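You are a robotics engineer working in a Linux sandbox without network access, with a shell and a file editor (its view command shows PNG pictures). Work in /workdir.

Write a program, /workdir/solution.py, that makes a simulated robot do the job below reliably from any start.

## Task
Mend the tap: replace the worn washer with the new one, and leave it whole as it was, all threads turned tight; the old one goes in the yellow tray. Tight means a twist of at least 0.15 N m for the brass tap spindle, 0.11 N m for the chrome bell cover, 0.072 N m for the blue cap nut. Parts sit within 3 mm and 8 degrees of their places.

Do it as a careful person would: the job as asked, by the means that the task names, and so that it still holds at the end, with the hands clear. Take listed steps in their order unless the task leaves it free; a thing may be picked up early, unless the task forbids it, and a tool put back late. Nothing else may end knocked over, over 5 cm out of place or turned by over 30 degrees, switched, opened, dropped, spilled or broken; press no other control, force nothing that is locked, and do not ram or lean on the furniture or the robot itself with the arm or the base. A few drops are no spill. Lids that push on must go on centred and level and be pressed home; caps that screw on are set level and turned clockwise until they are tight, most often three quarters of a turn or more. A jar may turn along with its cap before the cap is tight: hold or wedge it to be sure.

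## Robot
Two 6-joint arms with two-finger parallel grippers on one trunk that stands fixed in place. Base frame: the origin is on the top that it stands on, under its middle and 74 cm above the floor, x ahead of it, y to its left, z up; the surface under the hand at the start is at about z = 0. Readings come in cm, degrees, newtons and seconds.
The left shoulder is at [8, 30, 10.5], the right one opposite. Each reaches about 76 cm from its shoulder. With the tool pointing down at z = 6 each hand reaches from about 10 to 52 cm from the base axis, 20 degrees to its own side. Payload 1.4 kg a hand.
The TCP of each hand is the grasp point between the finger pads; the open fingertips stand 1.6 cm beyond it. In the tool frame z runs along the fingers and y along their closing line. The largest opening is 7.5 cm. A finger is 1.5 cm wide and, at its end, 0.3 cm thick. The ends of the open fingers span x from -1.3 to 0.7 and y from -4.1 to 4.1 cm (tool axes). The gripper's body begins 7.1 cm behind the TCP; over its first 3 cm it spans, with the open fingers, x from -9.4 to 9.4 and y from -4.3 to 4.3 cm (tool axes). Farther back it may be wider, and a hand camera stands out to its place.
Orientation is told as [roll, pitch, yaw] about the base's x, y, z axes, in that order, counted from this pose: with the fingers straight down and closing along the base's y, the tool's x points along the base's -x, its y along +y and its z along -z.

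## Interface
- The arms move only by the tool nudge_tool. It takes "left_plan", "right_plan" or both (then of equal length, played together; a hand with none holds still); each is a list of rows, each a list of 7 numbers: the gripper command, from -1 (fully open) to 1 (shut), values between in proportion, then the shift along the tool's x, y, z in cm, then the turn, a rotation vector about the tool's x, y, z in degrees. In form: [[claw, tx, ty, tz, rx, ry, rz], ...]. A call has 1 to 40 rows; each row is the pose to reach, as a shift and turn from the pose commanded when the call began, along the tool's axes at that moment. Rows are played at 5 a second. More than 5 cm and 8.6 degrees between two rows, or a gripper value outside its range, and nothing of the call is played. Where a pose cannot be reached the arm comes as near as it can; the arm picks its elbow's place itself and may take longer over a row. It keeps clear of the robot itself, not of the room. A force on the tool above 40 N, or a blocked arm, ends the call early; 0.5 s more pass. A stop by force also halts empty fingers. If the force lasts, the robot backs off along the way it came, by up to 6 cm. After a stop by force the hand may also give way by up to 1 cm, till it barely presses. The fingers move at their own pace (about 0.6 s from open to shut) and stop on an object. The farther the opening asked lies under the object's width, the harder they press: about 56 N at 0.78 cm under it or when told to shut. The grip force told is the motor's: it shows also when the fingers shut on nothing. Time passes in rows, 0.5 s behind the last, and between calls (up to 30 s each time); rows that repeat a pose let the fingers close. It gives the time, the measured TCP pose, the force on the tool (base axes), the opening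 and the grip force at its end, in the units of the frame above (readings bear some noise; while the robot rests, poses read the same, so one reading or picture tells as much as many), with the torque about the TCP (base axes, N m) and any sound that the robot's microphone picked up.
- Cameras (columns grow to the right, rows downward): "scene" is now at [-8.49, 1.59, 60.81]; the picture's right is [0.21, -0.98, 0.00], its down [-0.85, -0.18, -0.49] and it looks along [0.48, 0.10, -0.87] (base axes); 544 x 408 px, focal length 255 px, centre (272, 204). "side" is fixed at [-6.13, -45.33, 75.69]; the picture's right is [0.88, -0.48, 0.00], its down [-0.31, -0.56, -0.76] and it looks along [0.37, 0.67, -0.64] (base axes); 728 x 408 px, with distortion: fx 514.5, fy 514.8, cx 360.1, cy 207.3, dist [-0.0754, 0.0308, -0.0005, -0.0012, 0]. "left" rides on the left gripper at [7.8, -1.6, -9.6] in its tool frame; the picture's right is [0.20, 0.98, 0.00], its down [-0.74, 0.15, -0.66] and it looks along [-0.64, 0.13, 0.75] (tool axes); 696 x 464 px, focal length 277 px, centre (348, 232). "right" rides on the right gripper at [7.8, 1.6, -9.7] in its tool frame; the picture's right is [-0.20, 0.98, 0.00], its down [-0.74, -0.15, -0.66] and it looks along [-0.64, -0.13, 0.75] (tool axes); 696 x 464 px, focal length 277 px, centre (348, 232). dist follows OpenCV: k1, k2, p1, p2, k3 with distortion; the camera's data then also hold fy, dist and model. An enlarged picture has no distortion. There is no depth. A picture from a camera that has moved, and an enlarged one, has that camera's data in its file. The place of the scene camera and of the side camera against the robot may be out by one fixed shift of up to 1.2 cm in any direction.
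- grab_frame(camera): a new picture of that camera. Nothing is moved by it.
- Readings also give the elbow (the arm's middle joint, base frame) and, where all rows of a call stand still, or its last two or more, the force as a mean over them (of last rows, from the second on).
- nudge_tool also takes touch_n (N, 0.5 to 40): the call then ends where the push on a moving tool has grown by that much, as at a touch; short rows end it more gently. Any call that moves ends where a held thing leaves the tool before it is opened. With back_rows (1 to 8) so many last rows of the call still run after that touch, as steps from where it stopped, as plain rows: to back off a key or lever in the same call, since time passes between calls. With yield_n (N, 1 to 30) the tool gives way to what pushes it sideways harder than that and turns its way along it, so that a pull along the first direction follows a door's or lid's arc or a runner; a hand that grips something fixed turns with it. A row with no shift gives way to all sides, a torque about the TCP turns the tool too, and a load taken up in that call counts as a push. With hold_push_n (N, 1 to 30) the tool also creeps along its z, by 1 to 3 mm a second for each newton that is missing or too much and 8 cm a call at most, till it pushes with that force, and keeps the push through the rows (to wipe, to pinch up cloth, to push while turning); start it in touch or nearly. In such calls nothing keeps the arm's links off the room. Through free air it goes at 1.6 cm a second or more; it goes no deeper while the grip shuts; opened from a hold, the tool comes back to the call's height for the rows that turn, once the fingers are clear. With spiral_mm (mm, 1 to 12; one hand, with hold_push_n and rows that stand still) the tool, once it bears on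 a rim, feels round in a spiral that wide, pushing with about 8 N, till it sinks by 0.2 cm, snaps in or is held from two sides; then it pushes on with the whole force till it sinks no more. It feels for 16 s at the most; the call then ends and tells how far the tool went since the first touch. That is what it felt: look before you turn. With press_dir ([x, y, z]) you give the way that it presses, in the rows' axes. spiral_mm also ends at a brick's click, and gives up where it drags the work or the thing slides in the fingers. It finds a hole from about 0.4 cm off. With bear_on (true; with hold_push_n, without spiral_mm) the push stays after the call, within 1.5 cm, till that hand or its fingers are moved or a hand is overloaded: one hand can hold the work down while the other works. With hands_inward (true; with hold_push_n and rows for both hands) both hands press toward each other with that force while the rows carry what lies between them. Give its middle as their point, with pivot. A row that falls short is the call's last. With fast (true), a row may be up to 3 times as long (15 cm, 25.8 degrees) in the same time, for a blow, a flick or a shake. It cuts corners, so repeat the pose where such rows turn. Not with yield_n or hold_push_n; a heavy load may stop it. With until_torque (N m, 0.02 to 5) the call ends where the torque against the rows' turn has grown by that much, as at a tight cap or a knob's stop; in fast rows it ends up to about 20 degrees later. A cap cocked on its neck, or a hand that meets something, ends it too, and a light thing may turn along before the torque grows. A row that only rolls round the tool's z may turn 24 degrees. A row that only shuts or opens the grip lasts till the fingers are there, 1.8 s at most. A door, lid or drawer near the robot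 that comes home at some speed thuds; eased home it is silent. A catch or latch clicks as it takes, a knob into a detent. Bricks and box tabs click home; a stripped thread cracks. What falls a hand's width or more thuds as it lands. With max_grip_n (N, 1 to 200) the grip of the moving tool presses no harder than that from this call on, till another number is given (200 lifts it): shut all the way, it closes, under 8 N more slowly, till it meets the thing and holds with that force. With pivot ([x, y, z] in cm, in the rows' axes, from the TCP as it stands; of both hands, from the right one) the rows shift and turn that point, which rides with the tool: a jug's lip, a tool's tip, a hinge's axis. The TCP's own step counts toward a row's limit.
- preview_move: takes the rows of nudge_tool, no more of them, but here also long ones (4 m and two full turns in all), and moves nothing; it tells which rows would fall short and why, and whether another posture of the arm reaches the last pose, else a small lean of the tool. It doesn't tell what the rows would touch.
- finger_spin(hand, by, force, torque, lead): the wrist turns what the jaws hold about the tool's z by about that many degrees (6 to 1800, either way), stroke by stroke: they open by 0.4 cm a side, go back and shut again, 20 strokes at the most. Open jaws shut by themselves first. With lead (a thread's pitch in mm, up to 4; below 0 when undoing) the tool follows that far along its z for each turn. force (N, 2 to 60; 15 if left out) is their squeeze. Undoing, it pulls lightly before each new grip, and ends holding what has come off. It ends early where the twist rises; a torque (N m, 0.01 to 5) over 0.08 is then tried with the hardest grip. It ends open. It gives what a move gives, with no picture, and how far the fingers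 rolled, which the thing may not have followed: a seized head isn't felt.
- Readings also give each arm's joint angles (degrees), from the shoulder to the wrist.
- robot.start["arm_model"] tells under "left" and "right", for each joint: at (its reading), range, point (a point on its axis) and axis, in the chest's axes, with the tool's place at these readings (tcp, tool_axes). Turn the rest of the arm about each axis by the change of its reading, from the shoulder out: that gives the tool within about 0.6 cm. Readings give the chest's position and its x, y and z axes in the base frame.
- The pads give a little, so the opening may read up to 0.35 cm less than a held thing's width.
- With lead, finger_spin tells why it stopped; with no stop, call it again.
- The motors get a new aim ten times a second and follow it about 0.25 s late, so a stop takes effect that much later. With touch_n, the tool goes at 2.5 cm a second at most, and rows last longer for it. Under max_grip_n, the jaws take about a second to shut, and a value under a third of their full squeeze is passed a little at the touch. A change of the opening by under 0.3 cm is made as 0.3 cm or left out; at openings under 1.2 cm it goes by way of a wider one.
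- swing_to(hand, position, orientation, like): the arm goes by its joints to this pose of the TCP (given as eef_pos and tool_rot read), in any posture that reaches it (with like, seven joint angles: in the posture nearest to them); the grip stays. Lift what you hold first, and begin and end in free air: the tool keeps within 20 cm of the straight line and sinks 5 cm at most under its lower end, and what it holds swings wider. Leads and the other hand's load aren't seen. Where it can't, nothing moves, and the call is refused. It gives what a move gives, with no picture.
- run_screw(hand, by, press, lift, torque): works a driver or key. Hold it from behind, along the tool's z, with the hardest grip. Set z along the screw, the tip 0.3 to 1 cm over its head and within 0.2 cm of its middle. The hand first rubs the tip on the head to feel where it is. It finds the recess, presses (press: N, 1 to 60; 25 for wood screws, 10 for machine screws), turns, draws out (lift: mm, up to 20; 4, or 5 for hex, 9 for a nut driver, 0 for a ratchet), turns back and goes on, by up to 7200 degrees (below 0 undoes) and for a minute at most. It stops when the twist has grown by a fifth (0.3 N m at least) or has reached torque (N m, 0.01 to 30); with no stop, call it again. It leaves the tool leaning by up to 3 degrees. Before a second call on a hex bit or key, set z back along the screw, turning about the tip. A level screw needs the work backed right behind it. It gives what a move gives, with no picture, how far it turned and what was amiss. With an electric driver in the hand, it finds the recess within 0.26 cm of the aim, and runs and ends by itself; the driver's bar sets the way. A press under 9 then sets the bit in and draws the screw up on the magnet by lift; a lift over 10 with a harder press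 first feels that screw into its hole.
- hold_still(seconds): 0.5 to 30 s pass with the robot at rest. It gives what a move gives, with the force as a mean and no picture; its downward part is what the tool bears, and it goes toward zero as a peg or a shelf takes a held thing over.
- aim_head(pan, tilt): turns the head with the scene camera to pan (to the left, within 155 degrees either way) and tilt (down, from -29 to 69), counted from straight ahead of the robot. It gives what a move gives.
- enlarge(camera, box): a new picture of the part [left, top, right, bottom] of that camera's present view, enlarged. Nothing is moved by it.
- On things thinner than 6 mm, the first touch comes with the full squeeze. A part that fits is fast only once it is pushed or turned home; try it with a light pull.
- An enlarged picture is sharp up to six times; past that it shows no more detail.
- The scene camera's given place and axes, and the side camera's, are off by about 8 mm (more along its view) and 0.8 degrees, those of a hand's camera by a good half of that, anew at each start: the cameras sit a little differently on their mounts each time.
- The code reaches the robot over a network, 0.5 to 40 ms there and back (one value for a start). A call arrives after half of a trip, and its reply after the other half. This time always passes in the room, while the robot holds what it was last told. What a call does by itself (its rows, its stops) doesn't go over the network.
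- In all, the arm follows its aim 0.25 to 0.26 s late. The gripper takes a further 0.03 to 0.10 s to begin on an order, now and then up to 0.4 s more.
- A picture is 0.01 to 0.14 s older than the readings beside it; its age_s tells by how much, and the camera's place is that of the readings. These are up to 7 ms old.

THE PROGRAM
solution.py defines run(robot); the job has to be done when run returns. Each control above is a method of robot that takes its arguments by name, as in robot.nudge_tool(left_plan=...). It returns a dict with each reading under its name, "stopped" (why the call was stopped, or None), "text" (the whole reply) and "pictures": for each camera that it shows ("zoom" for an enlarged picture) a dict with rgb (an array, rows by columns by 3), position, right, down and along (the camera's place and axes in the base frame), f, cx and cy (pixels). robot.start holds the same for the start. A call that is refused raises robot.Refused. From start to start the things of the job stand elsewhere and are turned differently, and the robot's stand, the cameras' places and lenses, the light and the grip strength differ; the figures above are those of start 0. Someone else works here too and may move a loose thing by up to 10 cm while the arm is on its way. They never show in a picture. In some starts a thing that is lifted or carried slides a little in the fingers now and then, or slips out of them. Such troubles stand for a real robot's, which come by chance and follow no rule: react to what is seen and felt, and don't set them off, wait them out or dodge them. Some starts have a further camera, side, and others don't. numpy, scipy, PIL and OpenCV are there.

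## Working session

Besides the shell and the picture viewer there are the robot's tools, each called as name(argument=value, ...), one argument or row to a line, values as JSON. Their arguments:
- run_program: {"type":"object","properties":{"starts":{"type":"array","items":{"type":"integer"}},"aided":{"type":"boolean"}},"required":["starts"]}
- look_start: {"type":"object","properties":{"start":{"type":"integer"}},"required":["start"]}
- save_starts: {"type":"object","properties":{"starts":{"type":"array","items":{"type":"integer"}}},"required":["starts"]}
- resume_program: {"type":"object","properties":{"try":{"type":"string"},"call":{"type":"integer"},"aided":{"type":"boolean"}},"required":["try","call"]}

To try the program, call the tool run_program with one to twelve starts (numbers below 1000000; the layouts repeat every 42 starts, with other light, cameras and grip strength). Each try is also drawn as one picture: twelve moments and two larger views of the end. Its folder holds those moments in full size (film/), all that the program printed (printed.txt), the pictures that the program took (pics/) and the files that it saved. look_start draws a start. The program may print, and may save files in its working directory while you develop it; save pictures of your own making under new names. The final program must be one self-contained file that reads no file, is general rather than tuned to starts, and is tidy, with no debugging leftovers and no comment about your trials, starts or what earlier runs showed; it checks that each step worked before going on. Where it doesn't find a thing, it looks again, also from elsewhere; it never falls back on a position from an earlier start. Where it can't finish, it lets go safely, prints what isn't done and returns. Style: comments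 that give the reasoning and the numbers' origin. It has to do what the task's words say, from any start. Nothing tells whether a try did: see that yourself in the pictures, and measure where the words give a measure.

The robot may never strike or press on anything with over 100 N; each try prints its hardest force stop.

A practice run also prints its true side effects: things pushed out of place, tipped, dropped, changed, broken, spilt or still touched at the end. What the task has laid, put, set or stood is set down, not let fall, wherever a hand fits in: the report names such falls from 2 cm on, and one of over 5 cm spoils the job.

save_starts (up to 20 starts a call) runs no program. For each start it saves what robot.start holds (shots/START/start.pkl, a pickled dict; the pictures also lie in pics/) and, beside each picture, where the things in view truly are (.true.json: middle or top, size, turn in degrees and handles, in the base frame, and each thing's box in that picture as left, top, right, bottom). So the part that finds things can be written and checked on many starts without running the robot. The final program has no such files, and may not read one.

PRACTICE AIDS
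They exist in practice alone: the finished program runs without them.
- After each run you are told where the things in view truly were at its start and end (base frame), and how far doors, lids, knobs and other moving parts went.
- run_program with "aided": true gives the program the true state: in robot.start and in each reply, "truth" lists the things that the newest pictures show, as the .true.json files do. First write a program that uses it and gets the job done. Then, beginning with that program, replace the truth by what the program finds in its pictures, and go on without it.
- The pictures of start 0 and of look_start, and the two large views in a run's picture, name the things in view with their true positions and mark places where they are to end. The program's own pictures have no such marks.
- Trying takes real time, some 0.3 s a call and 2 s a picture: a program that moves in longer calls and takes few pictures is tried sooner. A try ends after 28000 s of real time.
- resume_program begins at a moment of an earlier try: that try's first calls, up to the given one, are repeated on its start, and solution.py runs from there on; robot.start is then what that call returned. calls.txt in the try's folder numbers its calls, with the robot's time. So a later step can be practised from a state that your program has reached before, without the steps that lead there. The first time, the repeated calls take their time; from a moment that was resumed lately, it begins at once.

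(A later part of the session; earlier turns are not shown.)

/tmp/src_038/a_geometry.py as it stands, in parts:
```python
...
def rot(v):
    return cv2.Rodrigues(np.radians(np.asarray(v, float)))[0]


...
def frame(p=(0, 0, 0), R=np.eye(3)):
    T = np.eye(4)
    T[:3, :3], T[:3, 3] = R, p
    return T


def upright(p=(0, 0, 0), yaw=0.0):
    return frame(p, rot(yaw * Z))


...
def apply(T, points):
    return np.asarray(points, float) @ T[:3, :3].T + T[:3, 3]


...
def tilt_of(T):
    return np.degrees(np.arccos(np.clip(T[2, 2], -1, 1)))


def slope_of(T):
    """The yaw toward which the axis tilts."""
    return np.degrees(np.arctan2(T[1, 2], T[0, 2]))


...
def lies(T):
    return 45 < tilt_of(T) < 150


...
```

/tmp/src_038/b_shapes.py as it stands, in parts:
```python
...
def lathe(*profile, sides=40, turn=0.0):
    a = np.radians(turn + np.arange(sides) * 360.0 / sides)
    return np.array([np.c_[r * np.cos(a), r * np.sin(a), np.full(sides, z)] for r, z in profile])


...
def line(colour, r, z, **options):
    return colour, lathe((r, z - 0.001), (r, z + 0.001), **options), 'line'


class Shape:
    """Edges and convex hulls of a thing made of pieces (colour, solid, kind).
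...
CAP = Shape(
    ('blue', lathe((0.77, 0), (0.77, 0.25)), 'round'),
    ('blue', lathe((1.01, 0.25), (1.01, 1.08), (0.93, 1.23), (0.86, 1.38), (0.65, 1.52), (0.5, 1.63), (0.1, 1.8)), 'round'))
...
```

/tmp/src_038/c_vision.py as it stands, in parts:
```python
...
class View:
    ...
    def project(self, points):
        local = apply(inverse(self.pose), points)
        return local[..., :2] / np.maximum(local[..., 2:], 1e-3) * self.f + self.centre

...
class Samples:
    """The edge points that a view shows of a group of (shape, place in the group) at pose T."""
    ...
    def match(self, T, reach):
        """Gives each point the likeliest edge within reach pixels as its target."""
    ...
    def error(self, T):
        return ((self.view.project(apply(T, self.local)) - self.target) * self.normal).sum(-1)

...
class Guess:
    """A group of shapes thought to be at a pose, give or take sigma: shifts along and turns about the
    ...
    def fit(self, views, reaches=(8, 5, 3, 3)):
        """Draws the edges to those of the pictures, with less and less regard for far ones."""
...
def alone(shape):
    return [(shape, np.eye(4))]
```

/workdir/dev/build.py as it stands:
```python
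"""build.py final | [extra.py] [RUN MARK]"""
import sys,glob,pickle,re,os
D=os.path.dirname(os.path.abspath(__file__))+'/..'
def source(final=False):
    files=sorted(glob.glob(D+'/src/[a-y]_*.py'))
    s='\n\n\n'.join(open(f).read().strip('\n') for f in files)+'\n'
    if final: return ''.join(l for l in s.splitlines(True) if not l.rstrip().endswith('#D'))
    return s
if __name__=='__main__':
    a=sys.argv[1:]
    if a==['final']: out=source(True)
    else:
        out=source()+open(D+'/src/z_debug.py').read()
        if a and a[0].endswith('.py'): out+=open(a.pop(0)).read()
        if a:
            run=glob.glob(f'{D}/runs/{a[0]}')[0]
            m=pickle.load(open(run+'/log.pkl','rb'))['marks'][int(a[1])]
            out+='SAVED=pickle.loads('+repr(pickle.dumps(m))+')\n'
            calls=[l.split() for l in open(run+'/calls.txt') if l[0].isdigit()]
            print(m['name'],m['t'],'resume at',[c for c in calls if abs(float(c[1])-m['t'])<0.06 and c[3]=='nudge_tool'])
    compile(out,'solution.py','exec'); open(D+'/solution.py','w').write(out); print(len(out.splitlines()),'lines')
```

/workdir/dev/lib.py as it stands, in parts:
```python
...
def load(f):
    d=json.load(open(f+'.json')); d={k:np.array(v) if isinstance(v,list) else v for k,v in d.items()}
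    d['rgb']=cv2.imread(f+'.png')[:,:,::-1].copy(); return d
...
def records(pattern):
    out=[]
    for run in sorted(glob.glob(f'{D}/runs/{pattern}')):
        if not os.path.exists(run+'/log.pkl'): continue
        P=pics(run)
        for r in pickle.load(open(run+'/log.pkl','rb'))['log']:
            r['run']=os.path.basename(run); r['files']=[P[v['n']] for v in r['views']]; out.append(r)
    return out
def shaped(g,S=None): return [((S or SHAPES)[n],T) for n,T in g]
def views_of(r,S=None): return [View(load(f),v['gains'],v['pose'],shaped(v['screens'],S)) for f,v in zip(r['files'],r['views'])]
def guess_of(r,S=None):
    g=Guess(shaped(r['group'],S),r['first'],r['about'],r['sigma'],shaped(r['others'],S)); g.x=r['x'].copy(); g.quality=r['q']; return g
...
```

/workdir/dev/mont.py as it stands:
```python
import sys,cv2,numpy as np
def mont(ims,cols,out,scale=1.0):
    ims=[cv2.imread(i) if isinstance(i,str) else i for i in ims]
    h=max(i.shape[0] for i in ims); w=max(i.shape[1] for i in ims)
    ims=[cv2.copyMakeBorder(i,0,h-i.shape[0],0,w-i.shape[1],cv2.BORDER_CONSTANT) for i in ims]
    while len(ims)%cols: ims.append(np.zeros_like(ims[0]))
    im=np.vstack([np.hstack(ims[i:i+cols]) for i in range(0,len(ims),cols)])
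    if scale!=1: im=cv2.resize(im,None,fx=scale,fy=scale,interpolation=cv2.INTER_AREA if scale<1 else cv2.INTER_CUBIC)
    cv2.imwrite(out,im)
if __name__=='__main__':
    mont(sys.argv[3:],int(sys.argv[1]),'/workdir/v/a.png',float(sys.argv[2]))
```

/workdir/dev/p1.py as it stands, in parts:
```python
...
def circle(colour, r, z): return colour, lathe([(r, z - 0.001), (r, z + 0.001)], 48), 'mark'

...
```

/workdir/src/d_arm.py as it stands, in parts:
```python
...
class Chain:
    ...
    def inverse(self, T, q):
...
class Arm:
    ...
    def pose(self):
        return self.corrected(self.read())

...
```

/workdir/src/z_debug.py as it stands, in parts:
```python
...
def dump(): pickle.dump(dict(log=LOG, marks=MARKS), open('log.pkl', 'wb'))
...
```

```bash
cd /workdir; sed -n 1,40p runs/039_start72/moves.txt | cut -c1-330
```

```text
482.3 n2 pad [36.01 16.35 12.56] yaw -27 gap [-0.05  0.13 -0.14 -0.   -0.26  0.2 ] F [-0.6, 0.0, -0.2] w 5.36 q [24.7, 10.5, 0.0, 90.1, 70.2, 90.0, -3.0]  right_eef_pos: [35.46, -43.67, 12.23] right_tool_rot: [0.4, 1.9, 0.0] right_contact_force: [-0.1, -0.3, 0.6] right_mean force: [-0.03, -0.04, 0.08] right_moment: [0.02, -0.04,
483.9 n5 pad [36.04 16.38 16.72] yaw -27 gap [-0.02  0.17 -0.29 -0.   -0.26  0.4 ] F [-4.2, 0.2, -3.1] w 5.36 q [24.6, 12.0, 0.0, 78.7, 80.1, 90.0, -3.0]  right_eef_pos: [35.46, -43.67, 12.23] right_tool_rot: [0.4, 1.9, 0.0] right_contact_force: [-0.3, -0.4, 0.3] right_mean force: [-0.21, 0.29, -0.2] right_moment: [0.0, 0.0, 0.0
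485.8 n5 pad [39.39 17.98 16.13] yaw -20 gap [-0.1  -0.17  0.25 -0.   -0.07 -0.57] F [0.1, 0.6, 0.4] w 4.19 q [19.8, 17.9, 0.0, 72.6, 80.5, 90.1, -1.1]  right_eef_pos: [35.46, -43.67, 12.23] right_tool_rot: [0.4, 1.9, 0.0] right_contact_force: [0.1, 0.6, -0.6] right_mean force: [-0.25, 0.19, 0.07] right_moment: [-0.01, -0.01, -0
496.6 n13 pad [34.71 11.29  5.62] yaw -62 gap [ 0.03 -0.02  0.45 -0.01 -0.11  0.4 ] F [0.6, 0.0, 0.2] w 4.19 q [34.2, 16.3, 0.0, 98.6, 59.1, 85.5, -28.8]  right_eef_pos: [35.46, -43.67, 12.23] right_tool_rot: [0.4, 1.9, 0.0] right_contact_force: [0.3, -0.8, 0.7] right_moment: [0.01, -0.03, 0.0] right_grip_width: 7.5 right_grasp_
500.1 n4 pad [35.09 10.04  2.06] yaw -63 gap [ 0.01 -0.1   0.47 -0.06 -0.07 -0.06] F [-0.8, 0.5, 1.8] w 4.19 q [35.5, 20.4, 0.0, 101.5, 52.1, 85.5, -28.0]  right_eef_pos: [35.46, -43.67, 12.23] right_tool_rot: [0.4, 1.9, 0.0] right_contact_force: [0.1, 0.6, -0.8] right_moment: [0.02, 0.02, 0.02] right_grip_width: 7.5 right_grasp
501.1 n2 pad [35.12 10.09  2.05] yaw -63 gap [ 0.05 -0.05  1.26 -0.06 -0.07  0.04] F [0.6, -1.2, 5.9] w 4.19 q [35.4, 20.4, 0.0, 101.6, 52.0, 85.5, -28.0]  right_eef_pos: [35.46, -43.67, 12.23] right_tool_rot: [0.4, 1.9, 0.0] right_contact_force: [0.3, -0.7, 0.5] right_moment: [-0.02, 0.0, 0.01] right_grip_width: 7.5 right_grasp
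502.2 n3 pad [35.15 10.07  1.98] yaw -63 gap [ 0.06 -0.06  1.17 -0.28 -0.96  0.03] F [-1.5, -0.6, 12.8] w 4.15 q [35.5, 19.6, 0.0, 102.7, 50.8, 85.8, -27.8]  right_eef_pos: [35.46, -43.67, 12.23] right_tool_rot: [0.4, 1.9, 0.0] right_contact_force: [0.5, -0.6, 0.2] right_moment: [0.0, -0.04, 0.0] right_grip_width: 7.5 right_gras
503.4 n3 pad [35.17 10.1   1.94] yaw -63 gap [ 0.08 -0.03  1.14 -0.33 -0.87  0.12] F [-2.2, 1.2, 18.5] w 4.15 q [35.4, 19.7, 0.0, 102.7, 50.8, 85.8, -27.9]  right_eef_pos: [35.46, -43.67, 12.23] right_tool_rot: [0.4, 1.9, 0.0] right_contact_force: [0.1, 0.3, 0.0] right_moment: [0.02, -0.03, -0.01] right_grip_width: 7.5 right_gra
505.9 n2 pad [36.32 10.52  1.98] yaw -63 gap [ 1.18  0.36  1.14  0.94 -3.67  0.03] F [-0.6, 0.6, 17.4] w 0.0 q [35.2, 19.8, 0.0, 102.7, 49.2, 88.3, -28.5]  right_eef_pos: [35.46, -43.67, 12.23] right_tool_rot: [0.4, 1.9, 0.0] right_contact_force: [0.3, -0.2, 0.0] right_mean force: [-0.11, -0.07, 0.17] right_moment: [-0.02, 0.0, 
507.0 n2 pad [35.78 10.2   1.92] yaw -63 gap [ 0.66  0.06  1.09 -0.16 -2.34  0.31] F [-3.3, 1.1, 17.6] w 1.49 q [35.3, 19.6, 0.0, 102.9, 49.5, 86.8, -28.0]  right_eef_pos: [35.46, -43.67, 12.23] right_tool_rot: [0.4, 1.9, 0.0] right_contact_force: [1.0, -1.0, 1.3] right_mean force: [0.08, 0.26, -0.02] right_moment: [-0.03, 0.0, 
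509.2 n8 pad [35.3  10.22 14.44] yaw -63 gap [ 0.22  0.07 -2.53  0.92  1.22 -0.18] F [-0.6, 1.7, -0.4] w 1.49 q [35.2, 19.5, 0.0, 74.1, 81.0, 85.6, -28.4]  right_eef_pos: [35.46, -43.67, 12.23] right_tool_rot: [0.4, 1.9, 0.0] right_contact_force: [0.3, -0.4, -0.7] right_mean force: [-0.2, 0.21, -0.08] right_moment: [-0.01, -0.02
510.4 n2 pad [35.31 10.22 14.44] yaw -63 gap [ 0.01 -0.    0.    0.    0.   -0.  ] F [0.6, 0.1, -0.6] w 3.01 q [35.2, 19.5, 0.0, 74.2, 81.0, 85.6, -28.4]  right_eef_pos: [35.46, -43.67, 12.23] right_tool_rot: [0.4, 1.9, 0.0] right_contact_force: [-0.1, -0.3, -0.7] right_mean force: [-0.19, -0.18, -0.05] right_moment: [-0.01, -0.
511.7 n4 pad [35.26 10.08 16.99] yaw -63 gap [-0.04 -0.13 -0.01 -0.21  0.19  0.01] F [-0.4, 1.3, -1.0] w 3.01 q [35.2, 18.9, 0.0, 69.1, 84.7, 85.4, -28.3]  right_eef_pos: [35.46, -43.67, 12.23] right_tool_rot: [0.4, 1.9, 0.0] right_contact_force: [0.3, 0.3, -1.3] right_mean force: [0.17, -0.04, 0.02] right_moment: [-0.02, 0.01, 
514.2 n7 pad [34.79 10.83  5.99] yaw -63 gap [ 0.16 -0.19  0.69 -0.19 -0.66  0.32] F [0.7, -0.4, 0.3] w 4.19 q [30.8, 4.5, 0.0, 113.6, 42.6, 77.4, -30.2]  right_eef_pos: [35.46, -43.67, 12.23] right_tool_rot: [0.4, 1.9, 0.0] right_contact_force: [0.7, -0.6, 0.3] right_moment: [0.03, 0.0, -0.02] right_grip_width: 7.5 right_grasp_
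518.1 n4 pad [35.6  10.32  2.44] yaw -63 gap [ 0.13 -0.29  0.59 -0.37 -0.53 -0.15] F [1.2, -0.5, 0.3] w 4.19 q [30.7, 9.0, 0.0, 117.1, 34.7, 77.2, -30.2]  right_eef_pos: [35.46, -43.67, 12.23] right_tool_rot: [0.4, 1.9, 0.0] right_contact_force: [-0.3, -0.1, 0.8] right_moment: [0.01, -0.01, 0.01] right_grip_width: 7.5 right_gras
519.1 n2 pad [35.6  10.39  2.13] yaw -62 gap [ 0.13 -0.22  1.08 -0.37 -0.53 -0.05] F [-1.6, 1.0, 7.2] w 4.19 q [30.6, 9.1, 0.0, 117.7, 33.9, 77.2, -30.2]  right_eef_pos: [35.46, -43.67, 12.23] right_tool_rot: [0.4, 1.9, 0.0] right_contact_force: [0.3, -0.4, 0.0] right_moment: [0.01, 0.0, 0.04] right_grip_width: 7.5 right_grasp_f
520.2 n3 pad [35.63 10.43  2.1 ] yaw -62 gap [ 0.15 -0.18  1.04 -0.69 -0.8   0.19] F [-2.2, 1.5, 11.2] w 4.19 q [30.5, 8.8, 0.0, 118.2, 33.3, 77.1, -30.0]  right_eef_pos: [35.46, -43.67, 12.23] right_tool_rot: [0.4, 1.9, 0.0] right_contact_force: [0.4, -0.5, 0.7] right_moment: [0.02, 0.02, -0.02] right_grip_width: 7.5 right_gras
521.4 n3 pad [35.63 10.46  2.07] yaw -62 gap [ 0.15 -0.15  1.01 -0.82 -0.76  0.15] F [-5.2, 0.9, 17.8] w 4.15 q [30.3, 8.8, 0.0, 118.3, 33.2, 77.0, -30.1]  right_eef_pos: [35.46, -43.67, 12.23] right_tool_rot: [0.4, 1.9, 0.0] right_contact_force: [0.0, -0.2, 0.0] right_moment: [0.02, 0.03, 0.02] right_grip_width: 7.5 right_grasp
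524.1 n2 pad [36.55 10.54  2.12] yaw -62 gap [ 1.03 -0.08  1.01 -1.26 -2.74  0.53] F [-3.2, 2.6, 14.9] w 0.0 q [29.8, 8.8, 0.0, 118.7, 31.0, 77.4, -30.6]  right_eef_pos: [35.46, -43.67, 12.23] right_tool_rot: [0.4, 1.9, 0.0] right_contact_force: [0.0, 0.6, -0.1] right_mean force: [0.01, 0.11, 0.13] right_moment: [-0.01, 0.01, 0.
525.2 n2 pad [37.11 10.79  2.14] yaw -61 gap [ 1.57  0.15  1.02 -0.47 -4.08  1.01] F [-3.9, 3.6, 13.6] w 1.49 q [29.6, 8.8, 0.0, 118.7, 30.2, 78.8, -30.7]  right_eef_pos: [35.46, -43.67, 12.23] right_tool_rot: [0.4, 1.9, 0.0] right_contact_force: [-0.1, 0.4, 0.4] right_mean force: [0.26, -0.09, 0.08] right_moment: [-0.02, 0.01, 
527.4 n8 pad [35.66 10.93 14.95] yaw -62 gap [ 0.18  0.29 -2.01  1.06  0.83  0.12] F [-0.3, 0.6, -0.3] w 1.49 q [30.0, 6.7, 0.0, 90.2, 65.8, 77.6, -30.8]  right_eef_pos: [35.46, -43.67, 12.23] right_tool_rot: [0.4, 1.9, 0.0] right_contact_force: [-0.1, 0.1, 1.0] right_mean force: [-0.02, 0.29, 0.17] right_moment: [0.0, -0.01, 0.
528.6 n2 pad [35.68 10.87 15.06] yaw -62 gap [ 0.02 -0.05  0.11 -0.04  0.08  0.06] F [-0.3, 0.3, -0.3] w 3.01 q [30.1, 6.9, 0.0, 89.8, 66.1, 77.5, -30.7]  right_eef_pos: [35.46, -43.67, 12.23] right_tool_rot: [0.4, 1.9, 0.0] right_contact_force: [-0.3, -0.1, -0.1] right_mean force: [0.0, 0.01, -0.02] right_moment: [0.01, -0.01, 
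529.9 n4 pad [35.62 10.86 17.08] yaw -62 gap [-0.04 -0.06  0.08 -0.13  0.04 -0.04] F [-1.1, 1.3, -0.9] w 3.01 q [30.1, 7.5, 0.0, 84.5, 70.7, 77.5, -30.6]  right_eef_pos: [35.46, -43.67, 12.23] right_tool_rot: [0.4, 1.9, 0.0] right_contact_force: [-0.9, 0.0, 0.5] right_mean force: [0.06, 0.24, 0.01] right_moment: [0.01, -0.01, 0.
533.0 n10 pad [34.72 11.38  5.97] yaw -45 gap [-0.03  0.06  0.45 -0.35  0.16 -0.26] F [0.3, 0.1, -0.3] w 4.19 q [35.0, 36.3, 0.0, 72.1, 84.4, 91.5, -10.4]  right_eef_pos: [35.46, -43.67, 12.23] right_tool_rot: [0.4, 1.9, 0.0] right_contact_force: [-0.2, -0.4, 0.3] right_moment: [-0.03, 0.02, 0.05] right_grip_width: 7.5 right_gra
536.6 n4 pad [35.38 10.53  2.17] yaw -47 gap [-0.03 -0.1   0.66 -0.49 -0.09  0.04] F [1.1, -1.6, 2.3] w 4.19 q [35.8, 39.7, 0.0, 75.1, 77.7, 91.8, -12.1]  right_eef_pos: [35.46, -43.67, 12.23] right_tool_rot: [0.4, 1.9, 0.0] right_contact_force: [-0.3, 0.8, -0.1] right_moment: [-0.02, -0.01, -0.04] right_grip_width: 7.5 right_gr
537.5 n2 pad [35.53 10.56  2.07] yaw -47 gap [ 0.12 -0.08  1.36 -0.23 -0.38 -0.05] F [2.6, -4.0, 8.9] w 4.19 q [35.8, 39.7, 0.0, 75.2, 77.4, 92.2, -12.1]  right_eef_pos: [35.46, -43.67, 12.23] right_tool_rot: [0.4, 1.9, 0.0] right_contact_force: [-0.8, 0.9, 0.3] right_moment: [-0.02, 0.02, 0.01] right_grip_width: 7.5 right_grasp
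538.7 n3 pad [35.47 10.51  2.02] yaw -47 gap [ 0.04 -0.11  1.3  -0.71 -1.34 -0.13] F [2.0, -3.3, 12.5] w 4.19 q [36.0, 38.6, 0.0, 76.8, 75.8, 92.3, -12.0]  right_eef_pos: [35.46, -43.67, 12.23] right_tool_rot: [0.4, 1.9, 0.0] right_contact_force: [0.3, -0.9, -0.2] right_moment: [-0.03, 0.01, -0.03] right_grip_width: 7.5 right_gr
539.8 n3 pad [35.47 10.54  1.97] yaw -48 gap [ 0.05 -0.1   1.26 -0.14 -1.09 -0.38] F [-0.1, -1.2, 16.5] w 4.19 q [36.1, 39.2, 0.0, 76.1, 76.4, 92.7, -12.0]  right_eef_pos: [35.46, -43.67, 12.23] right_tool_rot: [0.4, 1.9, 0.0] right_contact_force: [0.2, 1.3, -0.5] right_moment: [0.02, 0.03, -0.01] right_grip_width: 7.5 right_gra
542.8 n2 pad [35.72 11.24  2.  ] yaw -48 gap [ 0.29  0.56  1.3   1.59 -1.37 -0.8 ] F [0.5, -0.2, 15.6] w 0.0 q [35.9, 39.5, 0.0, 76.0, 77.1, 94.3, -12.4]  right_eef_pos: [35.46, -43.67, 12.23] right_tool_rot: [0.4, 1.9, 0.0] right_contact_force: [-0.3, 0.3, -0.6] right_mean force: [-0.16, -0.02, 0.1] right_moment: [0.01, -0.01, 
543.9 n2 pad [35.22 10.8   2.01] yaw -48 gap [-0.18  0.15  1.31  0.15 -0.05 -0.45] F [0.7, -0.9, 17.0] w 1.49 q [35.9, 39.4, 0.0, 76.1, 77.3, 92.4, -12.3]  right_eef_pos: [35.46, -43.67, 12.23] right_tool_rot: [0.4, 1.9, 0.0] right_contact_force: [-0.2, -0.4, -0.1] right_mean force: [-0.25, 0.13, -0.21] right_moment: [0.01, 0.02
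546.1 n8 pad [35.64 10.61 14.19] yaw -47 gap [ 0.26 -0.05 -2.76  0.86  2.36 -0.17] F [0.4, -0.9, -1.0] w 1.49 q [35.6, 21.1, 0.0, 72.8, 81.3, 91.9, -12.5]  right_eef_pos: [35.46, -43.67, 12.23] right_tool_rot: [0.4, 1.9, 0.0] right_contact_force: [-0.6, -0.1, -0.3] right_mean force: [0.26, 0.23, 0.44] right_moment: [0.06, 0.05, 
547.3 n2 pad [35.65 10.6  14.47] yaw -47 gap [ 0.   -0.    0.27 -0.16 -0.42  0.02] F [1.1, 0.0, 0.6] w 3.01 q [35.6, 20.6, 0.0, 72.8, 81.2, 92.0, -12.4]  right_eef_pos: [35.46, -43.67, 12.23] right_tool_rot: [0.4, 1.9, 0.0] right_contact_force: [-0.4, -0.4, -0.2] right_mean force: [0.11, 0.08, 0.05] right_moment: [0.01, 0.01, 0.
548.6 n4 pad [35.48 10.71 17.01] yaw -47 gap [-0.17  0.1   0.01  0.1  -0.05 -0.14] F [-0.7, -0.2, -0.3] w 3.01 q [35.7, 20.0, 0.0, 67.6, 85.5, 92.1, -12.4]  right_eef_pos: [35.46, -43.67, 12.23] right_tool_rot: [0.4, 1.9, 0.0] right_contact_force: [0.0, -0.2, 0.5] right_mean force: [-0.02, 0.0, 0.02] right_moment: [0.04, -0.01, 
550.7 n6 pad [34.9  11.15  5.86] yaw -47 gap [ 0.16 -0.21  0.64 -0.23 -0.95  0.31] F [1.2, -1.8, 0.2] w 4.19 q [33.8, 16.0, 0.0, 98.5, 57.8, 88.2, -13.7]  right_eef_pos: [35.46, -43.67, 12.23] right_tool_rot: [0.4, 1.9, 0.0] right_contact_force: [-0.7, -0.8, 0.0] right_moment: [-0.01, 0.01, 0.02] right_grip_width: 7.5 right_gras
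554.6 n4 pad [35.91 10.29  2.22] yaw -47 gap [ 0.31 -0.2   0.63 -0.24 -0.79  0.11] F [1.0, 0.1, 0.9] w 4.19 q [34.0, 20.7, 0.0, 100.7, 51.0, 88.2, -13.6]  right_eef_pos: [35.46, -43.67, 12.23] right_tool_rot: [0.4, 1.9, 0.0] right_contact_force: [-0.1, -0.5, -0.3] right_moment: [0.04, -0.01, -0.01] right_grip_width: 7.5 right_gr
555.5 n2 pad [35.9  10.23  2.03] yaw -47 gap [ 0.29 -0.26  1.23 -0.25 -0.93  0.02] F [2.2, -1.6, 5.6] w 4.19 q [34.1, 20.8, 0.0, 101.0, 50.5, 88.2, -13.6]  right_eef_pos: [35.46, -43.67, 12.23] right_tool_rot: [0.4, 1.9, 0.0] right_contact_force: [0.4, -0.2, -0.8] right_moment: [0.04, 0.02, -0.05] right_grip_width: 7.5 right_gra
556.7 n3 pad [35.93 10.37  1.97] yaw -47 gap [ 0.31 -0.12  1.15 -0.63 -1.55  0.25] F [-1.2, -1.3, 12.5] w 4.19 q [33.9, 20.1, 0.0, 102.2, 49.3, 88.3, -13.5]  right_eef_pos: [35.46, -43.67, 12.23] right_tool_rot: [0.4, 1.9, 0.0] right_contact_force: [-0.9, -0.5, 1.0] right_moment: [0.0, 0.02, 0.01] right_grip_width: 7.5 right_gra
557.8 n3 pad [35.91 10.35  1.94] yaw -47 gap [ 0.29 -0.14  1.12 -0.56 -1.48  0.25] F [-3.0, -0.2, 16.7] w 4.19 q [34.0, 20.2, 0.0, 102.1, 49.4, 88.3, -13.5]  right_eef_pos: [35.46, -43.67, 12.23] right_tool_rot: [0.4, 1.9, 0.0] right_contact_force: [-1.8, 0.4, -0.2] right_moment: [0.02, -0.01, 0.02] right_grip_width: 7.5 right_g
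560.5 n2 pad [36.49 10.72  1.98] yaw -47 gap [ 0.85  0.21  1.16  0.51 -2.38  0.04] F [-1.2, 1.0, 16.1] w 0.0 q [33.7, 20.6, 0.0, 101.5, 49.4, 89.6, -14.1]  right_eef_pos: [35.46, -43.67, 12.23] right_tool_rot: [0.4, 1.9, 0.0] right_contact_force: [0.4, 0.8, 0.9] right_mean force: [0.0, 0.11, 0.0] right_moment: [0.02, -0.04, 0.0]
561.7 n2 pad [36.12 10.32  1.97] yaw -47 gap [ 0.5  -0.17  1.15 -0.43 -1.63  0.18] F [-1.7, 0.4, 17.4] w 1.49 q [33.9, 20.5, 0.0, 101.6, 49.5, 88.4, -13.6]  right_eef_pos: [35.46, -43.67, 12.23] right_tool_rot: [0.4, 1.9, 0.0] right_contact_force: [0.4, -1.0, 0.2] right_mean force: [0.05, -0.29, -0.25] right_moment: [0.0, 0.01, 
```

```bash
cd /workdir; cat dev/lib.py | head -70; python3 dev/lib.py 2 1.0 039_start72:loose:spindle:490:520; ls runs/039_start72 runs/039_start72/film | head -40
```

```text
"""offline access to the program's code and to logged fits"""
import sys,os,glob,pickle,json,time
sys.path.insert(0,os.path.dirname(os.path.abspath(__file__)))
from build import source,D
from mont import mont
exec(compile(source(),'<solution>','exec'))
np.set_printoptions(precision=2, suppress=True, linewidth=200)
SHAPES = dict(HOLDER=HOLDER, CAP=CAP, HANDLE=HANDLE, BELL=BELL, SPINDLE=SPINDLE, SQUARE=SQUARE, NEW=NEW, WORN=WORN, F0=FINGERS[0], F1=FINGERS[1], PALM=PALM, ROOTS=ROOTS, LINK=LINK, LEAFLET=LEAFLET)
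def note(*a): pass
def trace(*a): pass
def log(*a): pass
def log_map(*a): pass
def log_view(*a): pass
def load(f):
    d=json.load(open(f+'.json')); d={k:np.array(v) if isinstance(v,list) else v for k,v in d.items()}
    d['rgb']=cv2.imread(f+'.png')[:,:,::-1].copy(); return d
def truth(s):
    d={}
    for c in ('scene','left','right','side'):
        f=f'{D}/shots/{s}/pics/000_{c}.true.json'
        if os.path.exists(f): d.update({t['name']:t for t in json.load(open(f))['things']})
    return d
def pics(run): return sorted((f[:-4] for f in glob.glob(run+'/pics/*.png') if not os.path.basename(f).startswith('000')),key=lambda f:int(os.path.basename(f).split('_')[0]))
def records(pattern):
    out=[]
    for run in sorted(glob.glob(f'{D}/runs/{pattern}')):
        if not os.path.exists(run+'/log.pkl'): continue
        P=pics(run)
        for r in pickle.load(open(run+'/log.pkl','rb'))['log']:
            r['run']=os.path.basename(run); r['files']=[P[v['n']] for v in r['views']]; out.append(r)
    return out
def shaped(g,S=None): return [((S or SHAPES)[n],T) for n,T in g]
def views_of(r,S=None): return [View(load(f),v['gains'],v['pose'],shaped(v['screens'],S)) for f,v in zip(r['files'],r['views'])]
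def guess_of(r,S=None):
    g=Guess(shaped(r['group'],S),r['first'],r['about'],r['sigma'],shaped(r['others'],S)); g.x=r['x'].copy(); g.quality=r['q']; return g
def draw(v,g,text=''):
    im=np.asarray(v.picture['rgb'])[:,:,::-1].copy(); s=Samples(v,g.group,g.pose,g.others,4)
    if len(s.local):
        s.match(g.pose,3); e=s.error(g.pose)
        for p,ok in zip(v.project(apply(g.pose,s.local)),(np.abs(e)<1.2)&(s.weight>0.01)): cv2.circle(im,tuple(np.round(p*16).astype(int)),20,(0,255,0) if ok else (0,0,255),-1,cv2.LINE_AA,4)
    cv2.putText(im,text,(4,20),0,.7,(255,0,255),2); return im
def overlay(r,k=-1): return draw(views_of(r)[k],guess_of(r),f"{r['run']} t{r['t']:.0f} {r['tag']} {r['part'][:7]} q{r['q']:.2f}")
if __name__=='__main__':
    # lib.py COLS SCALE run:tag[:part[:t0[:t1[:view]]]]
    ims=[]
    for a in sys.argv[3:]:
        run,tag,part,t0,t1,k=(a.split(':')+['']*4)[:6]
        lo=float(t0 or 0); hi=float(t1) if t1 else (lo+0.5 if t0 else 1e9)
        ims+=[overlay(r,int(k or -1)) for r in records(run) if r['tag'].startswith(tag) and r['part'].startswith(part) and lo-0.5<=r['t']<=hi]
    print(len(ims)); mont(ims[:30],int(sys.argv[1]),D+'/v/a.png',float(sys.argv[2]))
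2
runs/039_start72:
calls.txt
film
film.png
log.pkl
moves.txt
out.txt
pics
printed.txt
solution.py

runs/039_start72/film:
00_0s.png
01_24s.png
02_48s.png
03_82s.png
04_105s.png
05_134s.png
06_169s.png
07_213s.png
08_274s.png
09_380s.png
10_473s.png
11_570s.png
```

View /workdir/v/a.png

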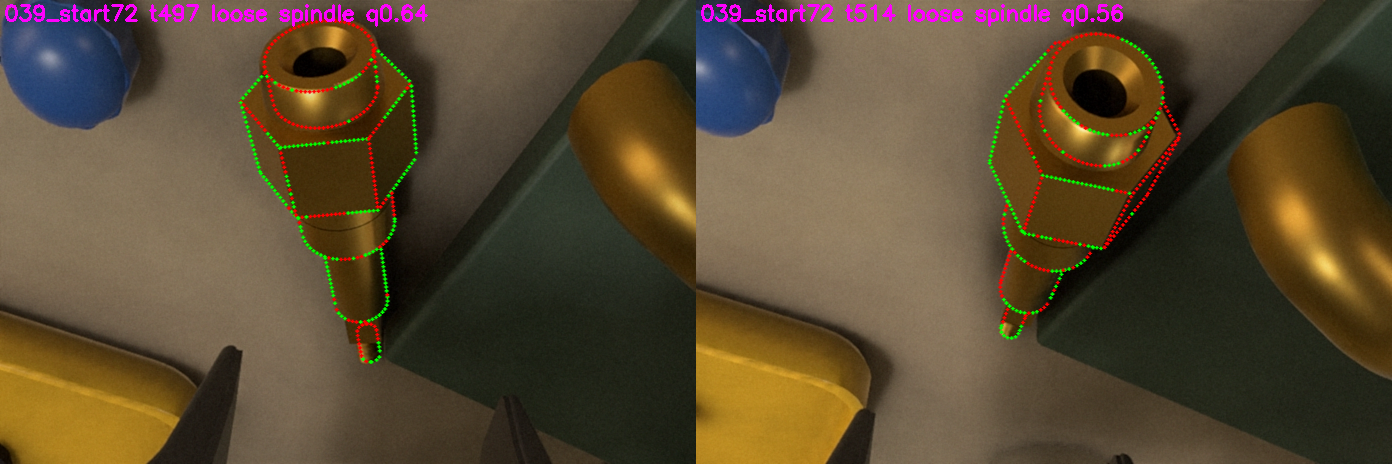

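```bash
cd /workdir; cat dev/ed.py; cat dev/evloose.py; cat dev/x2.py; cat dev/st.py; python3 - <<'E'
import sys; sys.path.insert(0,'dev')
from lib import *
R=[r for r in records('03[0-9]*') if r['tag']=='loose' and r['part']=='cap nut']
print(len(R))
for r in R:
    g=guess_of(r); t=tilt_of(g.pose)
    if t>20 or r['q']<0.9: print(r['run'],round(r['t']),round(r['q'],2),round(t), g.pose[:3,3])
print(np.percentile([r['q'] for r in R],[5,25,50,75,95]))
E
```

```text
def sub(f,a,b):
    f='/workdir/src/'+f
    s=open(f).read(); assert s.count(a)==1,(f,a[:60],s.count(a)); open(f,'w').write(s.replace(a,b))
def block(f,start,end,new):
    """replace from `start` up to (not including) `end`"""
    f='/workdir/src/'+f
    s=open(f).read(); assert s.count(start)==1,(f,start,s.count(start)); i=s.index(start); j=s.index(end,i+1) if end else len(s)
    open(f,'w').write(s[:i]+new+s[j:])
"""success of see_loose from perturbed priors"""
from st import *
import lib
from multiprocessing import Pool
job=state('036_start54',3)
R=[r for r in records('036*')+records('034*') if r['tag']=='loose' and r['q']>0.6]
R=[r for r in R if r['part'].startswith(sys.argv[1])][::int(sys.argv[2])]
def one(k):
    r=R[k]; part=[p for p in job.parts if p.name==r['part']][0]; T0=guess_of(r).pose; vs=views_of(r); out=[]
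    for j in range(2):
        rnd=np.random.default_rng(10*k+j)
        T=frame(rnd.normal(size=3)*[.5,.5,.4])@T0; part.pose=turned(T,apply(T,part.shape.middle),rnd.normal()*6)
        it=iter(vs); job.look=lambda: next(it); job.closer=lambda *a: next(it); job.things=lambda but=None: shaped(r['others'])
        t=time.time()
        try: job.see_loose(part); e=np.linalg.norm(apply(part.pose,part.shape.middle)-apply(T0,part.shape.middle))
        except (Mishap,StopIteration): e=9
        out.append((e,time.time()-t))
    return out
cv2.setNumThreads(1)
with Pool(2) as p: o=np.array(sum(p.map(one,range(len(R))),[]))
print(sys.argv[1],len(o),'fail',(o[:,0]>8).sum(),'>0.5',((o[:,0]>.5)&(o[:,0]<8)).sum(),'>0.25',((o[:,0]>.25)&(o[:,0]<=.5)).sum(),'time',o[:,1].mean().round(2))

# injected drops: the fingers open in mid-carry
import random
_travel = World.travel
DROPS = {}
def plan(job, steps):
    rnd = random.Random(int(abs(job.arm.read()[0, 3]) * 1000))
    def travel(self, goal, opening=None):
        part = self.held
        key = (part and part.name, STEP[0])
        if part and key not in DROPS and abs(self.slant()) < 50:
            DROPS[key] = rnd.random() < P_DROP
            if DROPS[key]:
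                arm = self.arm
                clear = max(self.top(), SPINDLE.height) + 2.1 + part.grip
                start, end = (raised(T, max(0.0, clear - apply(T, PAD)[2])) for T in (arm.aim(), goal))
                poses = [arm.aim()]
                for g in map(arm.reachable, [start, *between(start, end, 7, 15), goal]): poses += between(poses[-1], g, 3.5, 7.0)
                k = rnd.randrange(2, len(poses) - 1)
                arm.play(poses[1:k + 2], [0.0] * (k - 1) + [part.width + 1.5] * 2)
                note('DROPPED', part.name, k, len(poses), self.carried()[:3, 3])
                raise Mishap('injected drop')
        return _travel(self, goal, opening)
    World.travel = travel
    return steps
P_DROP = 0.35
_find = World.find
def find(self, part):
    try: _find(self, part)
    finally:
        t = TRUTH.get(LONG[part.name]); note('   TRUE', part.name, t and (t['centre'], t['tilt'], t['yaw']))
    check(self, part)
World.find = find
"""state of a job at a mark"""
from lib import *
import io
def state(run,k):
    run=glob.glob(f'{D}/runs/{run}')[0]
    m=pickle.load(open(run+'/log.pkl','rb'))['marks'][k]
    u=pickle.Unpickler(io.BytesIO(m['state']))
    u.persistent_load=lambda k: None if k=='robot' else globals()[k[6:]] if k.startswith('class:') else SHAPES[k]
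    job,err=u.load()
    job.arm.reply={'left_joint angles':[0,25,0,72,83,90,0],'left_grip_width':4.0}
    return job
91
030_start0 158 0.89 0 [23.05 12.71  0.03]
030_start0 179 0.88 0 [24.22  4.92  0.18]
030_start2 162 0.79 90 [ 15.9  -13.88   1.5 ]
030_start2 214 0.84 0 [24.48 -6.41  0.15]
030_start2 233 0.81 0 [17.99  5.86  0.21]
030_start3 169 0.73 0 [22.94 -4.91  0.16]
030_start6 161 0.87 0 [16.52 10.86  0.16]
033_start0 164 0.81 0 [27.03  9.58  0.32]
033_start0 184 0.8 0 [20.2   6.62  0.1 ]
033_start3 173 0.77 0 [17.52 -3.57  0.28]
033_start6 166 0.82 0 [23.67  2.65  0.24]
034_start0 181 0.84 0 [19.74 11.35  0.01]
034_start2 169 0.73 0 [27.35  8.29  2.07]
034_start2 198 0.76 0 [15.64 46.42  0.7 ]
034_start2 804 0.8 0 [15.58 47.15 -0.17]
034_start2 808 0.74 0 [15.75 47.15 -0.1 ]
034_start2 833 0.72 0 [28.34 34.18  0.47]
034_start2 979 0.91 90 [27.16  6.09  2.4 ]
034_start2 983 0.86 92 [27.4   6.21  2.46]
034_start2 987 0.84 91 [27.07  6.53  2.67]
034_start2 1030 0.83 0 [ 11.12 -13.04   0.14]
034_start2 1042 0.85 0 [ 11.41 -13.15   0.49]
034_start3 169 0.84 0 [17.66 -3.64  0.49]
034_start3 816 0.83 0 [17.73 -3.69  0.22]
034_start3 833 0.78 0 [17.57 -3.57  0.15]
034_start6 165 0.89 0 [23.76  2.82  0.28]
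036_start49 708 0.87 0 [34.61  2.86  0.17]
036_start52 181 0.76 0 [ 16.03 -14.2    0.36]
036_start52 788 0.83 0 [ 15.91 -14.19   0.34]
036_start54 178 0.89 0 [20.21 -4.99 -0.01]
036_start56 166 0.79 0 [22.03 12.97  0.16]
036_start56 711 0.0 0 [22.03 12.97  0.16]
036_start56 717 0.86 0 [22.53  3.32  0.11]
036_start57 180 0.78 0 [21.63 -6.75  0.09]
036_start57 723 0.76 0 [21.69 -6.71  0.06]
036_start59 169 0.83 0 [18.95  4.41 -0.02]
036_start59 752 0.75 0 [18.96  4.48 -0.01]
036_start61 175 0.82 0 [24.43 -5.07  0.24]
036_start61 758 0.88 10 [26.94 -9.2   0.36]
036_start61 763 0.76 7 [27.02 -9.17  0.25]
036_start62 170 0.8 0 [25.33 -3.06  0.08]
036_start62 755 0.75 0 [25.3  -3.05  0.01]
036_start63 169 0.89 0 [20.35 -3.33  0.47]
036_start63 741 0.85 0 [20.45 -3.37  0.23]
036_start64 168 0.86 0 [20.5  -4.91  0.17]
036_start64 721 0.87 0 [20.49 -4.89  0.16]
037_start68 182 0.89 0 [29.53 16.34 -0.1 ]
037_start68 991 0.87 0 [29.56 16.32 -0.14]
037_start70 184 0.74 0 [37.97 21.98 -0.05]
037_start70 859 0.88 0 [37.89 21.99 -0.02]
038_start58 163 0.88 0 [25.46 16.36  0.01]
038_start72 169 0.88 0 [28.96 10.57  0.13]
038_start73 164 0.77 91 [27.36  1.44  0.61]
038_start73 982 0.75 0 [18.29  9.12  0.21]
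038_start73 986 0.71 180 [18.37  9.03  1.52]
038_start73 1036 0.77 0 [25.17 21.82 -0.06]
038_start73 1090 0.68 0 [19.57 14.83 -0.01]
038_start73 1094 0.69 180 [19.6  14.83  1.54]
038_start73 1152 0.76 0 [14.13 11.39  0.81]
038_start73 1159 0.74 180 [14.15 11.09  1.69]
038_start73 1223 0.87 0 [22.55 13.15  0.04]
038_start74 164 0.88 0 [23.63 15.52  0.11]
038_start74 187 0.88 0 [30.58 -4.29  0.25]
038_start75 176 0.59 0 [30.41  4.56  0.22]
038_start75 195 0.85 0 [17.9   4.52  0.36]
038_start77 165 0.86 0 [31.53 -0.76  0.17]
038_start78 170 0.79 86 [46.02  6.77  1.03]
038_start78 1001 0.88 0 [14.57  9.27  0.21]
038_start78 1233 0.84 0 [46.01  6.81  0.1 ]
038_start78 1237 0.84 0 [46.08  6.89  0.04]
038_start78 1484 0.75 0 [34.45 31.98 -0.13]
038_start78 1489 0.73 180 [34.83 31.94  1.48]
038_start78 1538 0.84 0 [17.49  9.67  0.23]
[0.72 0.77 0.84 0.89 0.94]
```

```bash
cd /workdir; cat > dev/crops.py <<'E'
from lib import *
def crop(r,k=-1,half=1.6,size=340,over=True):
    v=views_of(r)[k]; g=guess_of(r); c=apply(g.pose,g.group[0][0].middle); uv=v.project(c); h=half*v.f/apply(inverse(v.pose),c)[2]
    M=np.array([[size/2/h,0,size/2-uv[0]*size/2/h],[0,size/2/h,size/2-uv[1]*size/2/h]])
    im=cv2.warpAffine((np.clip(np.asarray(v.picture['rgb'])/255*1.6,0,1)**.8*255).astype(np.uint8)[:,:,::-1].copy(),M,(size,size),flags=cv2.INTER_CUBIC)
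    if over:
        s=Samples(v,g.group,g.pose,g.others,4)
        for p in v.project(apply(g.pose,s.local)): cv2.circle(im,tuple(np.round((M@[*p,1])*16).astype(int)),14,(0,255,0),-1,cv2.LINE_AA,4)
    cv2.putText(im,f"{r['run']} {r['t']:.0f} q{r['q']:.2f} {tilt_of(g.pose):.0f}",(4,16),0,.5,(255,0,255),1); return im
if __name__=='__main__':
    ims=[]
    for a in sys.argv[1:]:
        run,tag,t=a.split(':')
        ims+=[crop(r) for r in records(run) if r['tag'].startswith(tag) and r['part']=='cap nut' and abs(r['t']-float(t))<1][-1:]
    mont(ims,4,D+'/v/a.png',1.0)
E
python3 dev/crops.py 034_start2:loose:979 034_start2:loose:983 030_start2:loose:162 038_start73:loose:164 038_start73:loose:986 038_start73:loose:982 038_start78:loose:170 038_start78:loose:1001 038_start78:loose:1233 038_start78:loose:1489 036_start52:loose:181 038_start72:loose:169
```

```text
(no output)
```

View /workdir/v/a.png

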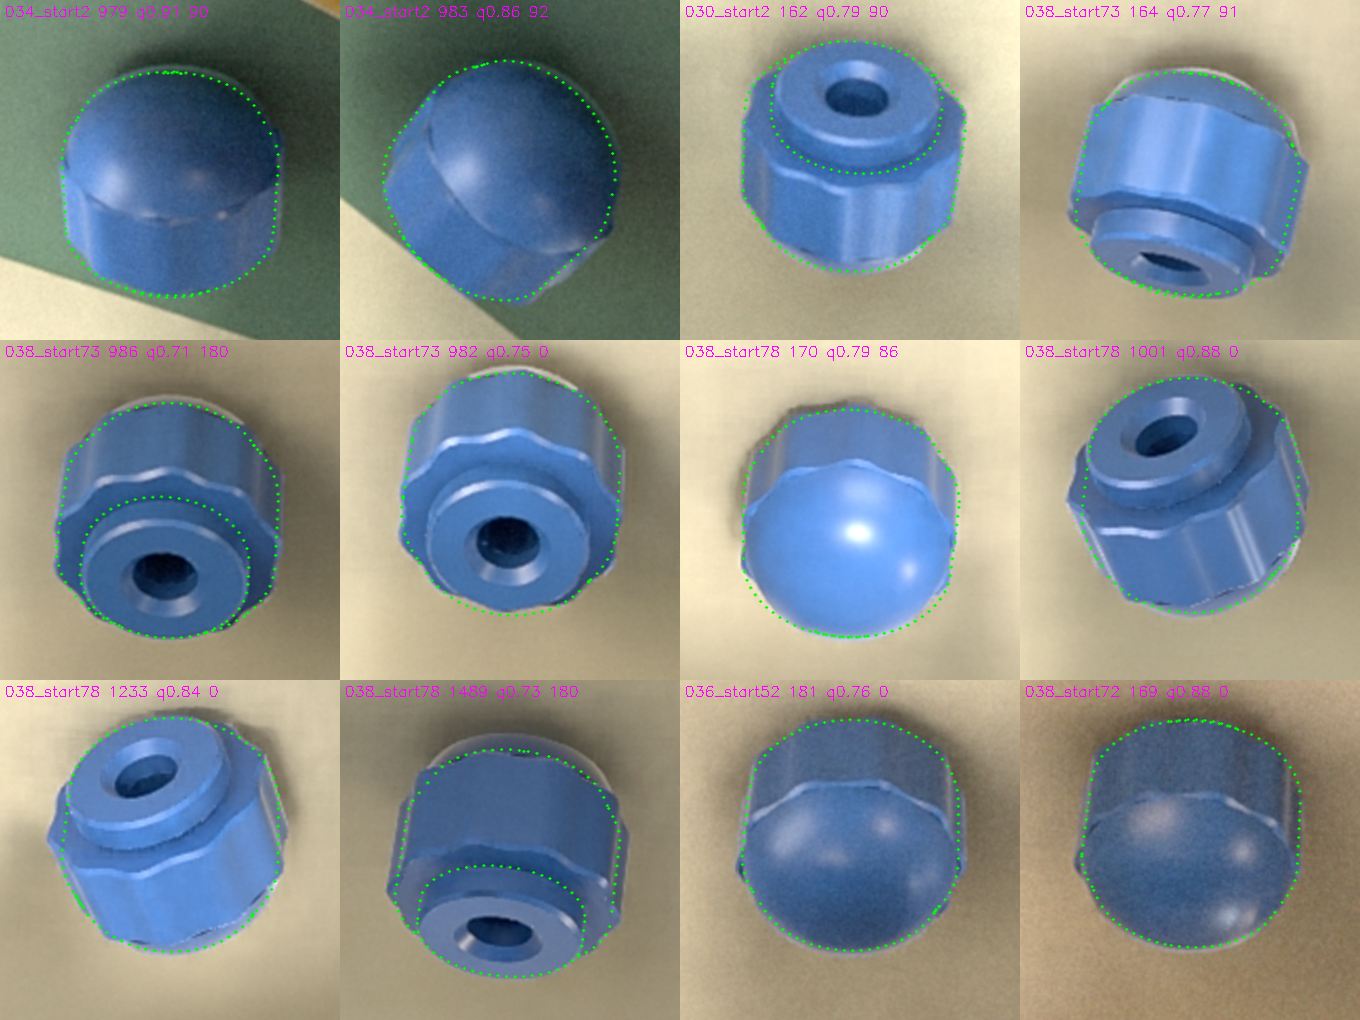

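```bash
cd /workdir; nproc; cat > dev/caprest.py <<'E'
from lib import *
from multiprocessing import Pool
cv2.setNumThreads(1)
P0=dict(rm=1.005,amp=0.045,z0=0.25,z1=1.1,rc=0.77,rd=0.95,top=1.8,rb=0.39,e=1.0)
def model(p):
    lobes=1+p['amp']/p['rm']*np.cos(np.radians(np.arange(60)*60))
    band=lathe((p['rm'],p['z0']),(p['rm'],p['z1']),sides=60)*np.c_[lobes,lobes,np.ones(60)]
    a=np.radians([0,15,30,45,60,75,87])
    dome=lathe(*zip(p['rd']*np.cos(a)**p['e'],p['z1']+(p['top']-p['z1'])*np.sin(a)))
    return Shape(('blue',lathe((p['rc'],0),(p['rc'],p['z0'])),'sharp'),('blue',band,'sharp'),('blue',dome,'round'),line('blue',p['rb'],0))
R=[r for r in records('03[0-9]*') if r['tag']=='loose' and r['part']=='cap nut' and r['q']>0.5]
def poses(mid):
    for tilt,yaws in ((0,[0]),(180,[0]),(90,range(0,360,24))):
        for yaw in yaws:
            for spin in (0,18):
                yield upright(mid,yaw)@frame(R=rot([0,tilt,0]))@upright(-CAP.middle,spin)
def fitall(r,S):
    v=views_of(r)[-1:]; mid=apply(guess_of(r).pose,CAP.middle); out=[]
    for T in poses(mid):
        about=upright(mid,slope_of(T)); sig=[.3,.3,.3,10,2,10] if lies(T) else [.3,.3,.3,3,3,10]
        out.append(Guess(alone(S),T,about,sig,shaped(r['others'])).fit(v,(12,8,5,3,3)))
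    return out
def one(k):
    t=time.time(); G=fitall(R[k],model(P0)); q=np.array([g.quality for g in G]); b=G[q.argmax()]
    return k,q[:2].max(),q[2:4].max(),q[4:].max(),b.pose,time.time()-t
if __name__=='__main__':
    with Pool(4) as p: o=p.map(one,range(len(R)))
    pickle.dump(o,open('/tmp/caprest.pkl','wb'))
    for k,a,b,c,T,t in o:
        if a<max(b,c)+0.12: print(R[k]['run'],round(R[k]['t']),np.array([a,b,c]),round(tilt_of(T)),round(slope_of(T)),'was',round(tilt_of(guess_of(R[k]).pose)))
    print(np.percentile([x[1] for x in o],[25,50,75]),np.mean([x[-1] for x in o]))
E
cd dev; time python3 caprest.py
```

```text
2
030_start2 162 [0.42 0.37 0.54] 90 -9 was 90
034_start2 169 [0.55 0.48 0.37] 1 105 was 0
034_start2 198 [0.5  0.51 0.4 ] 179 -134 was 0
034_start2 804 [0.68 0.72 0.54] 179 -44 was 0
034_start2 808 [0.61 0.71 0.44] 179 -123 was 0
034_start2 833 [0.49 0.59 0.46] 179 -168 was 0
034_start2 979 [0.26 0.29 0.62] 90 106 was 90
034_start2 983 [0.32 0.24 0.65] 90 109 was 92
034_start2 987 [0.34 0.2  0.66] 90 106 was 91
038_start73 164 [0.25 0.31 0.44] 90 -147 was 91
038_start73 982 [0.64 0.63 0.43] 0 -177 was 0
038_start73 986 [0.6  0.68 0.39] 179 133 was 180
038_start73 1036 [0.6  0.65 0.47] 179 -142 was 0
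038_start73 1090 [0.6  0.53 0.41] 0 -144 was 0
038_start73 1094 [0.64 0.68 0.43] 179 -158 was 180
038_start73 1152 [0.49 0.69 0.41] 179 157 was 0
038_start73 1159 [0.56 0.52 0.43] 1 -82 was 180
038_start78 1001 [0.47 0.39 0.55] 90 -43 was 0
038_start78 1233 [0.43 0.37 0.59] 90 1 was 0
038_start78 1237 [0.46 0.37 0.57] 91 0 was 0
038_start78 1484 [0.6  0.65 0.45] 179 -144 was 0
038_start78 1489 [0.48 0.55 0.4 ] 180 -84 was 180
[0.64 0.72 0.76] 3.057255392604404
real	1m13.689s
user	2m22.323s
sys	0m0.917s
```

```bash
cd /workdir/dev; cat > capopt.py <<'E'
from caprest import *
o=pickle.load(open('/tmp/caprest.pkl','rb'))
good=[(k,T) for k,a,b,c,T,t in o if (c>max(a,b)) or (b>a+0.04)]+[(k,T) for k,a,b,c,T,t in o if a>max(b,c)+0.15][::7]
print(len(good))
V={k:views_of(R[k])[-1:] for k,T in good}
def soft(g,v):
    s=Samples(v[0],g.group,g.pose,g.others); s.match(g.pose,3); e=s.error(g.pose)
    return np.mean(np.exp(-e**2/2/1.0)*np.minimum(np.sqrt(s.weight)/0.15,1))
def ev(p):
    S=model(p); out=[]
    for k,T in good:
        mid=apply(T,CAP.middle); g=Guess(alone(S),T,upright(mid,slope_of(T)),[.3,.3,.3,10,3,10] if lies(T) else [.3,.3,.3,3,3,10],shaped(R[k]['others'])).fit(V[k],(5,3,3))
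        out.append(soft(g,V[k]))
    return np.mean(out)
if __name__=='__main__':
  p=dict(P0); cur=ev(p); print(cur)
  with Pool(2) as pool:
    for step in (0.04,0.02,0.01):
        for key in p:
            if key=='rm': continue
            for _ in range(4):
                c=[{**p,key:p[key]+s*step*(3 if key=='e' else .5 if key=='amp' else 1)} for s in (-1,1)]; e=pool.map(ev,c)
                if max(e)>cur: cur=max(e); p=c[int(np.argmax(e))]
                else: break
        print(round(cur,3),{k:round(v,3) for k,v in p.items()})
E
time python3 capopt.py
```

```text
27
0.5798721193417616
0.629 {'rm': 1.005, 'amp': 0.045, 'z0': 0.29, 'z1': 1.14, 'rc': 0.73, 'rd': 0.95, 'top': 1.76, 'rb': 0.39, 'e': 1.0}
0.654 {'rm': 1.005, 'amp': 0.045, 'z0': 0.31, 'z1': 1.14, 'rc': 0.71, 'rd': 0.99, 'top': 1.72, 'rb': 0.39, 'e': 1.0}
0.662 {'rm': 1.005, 'amp': 0.045, 'z0': 0.31, 'z1': 1.14, 'rc': 0.72, 'rd': 0.99, 'top': 1.71, 'rb': 0.39, 'e': 1.0}
real	0m35.737s
user	1m5.700s
sys	0m0.483s
```

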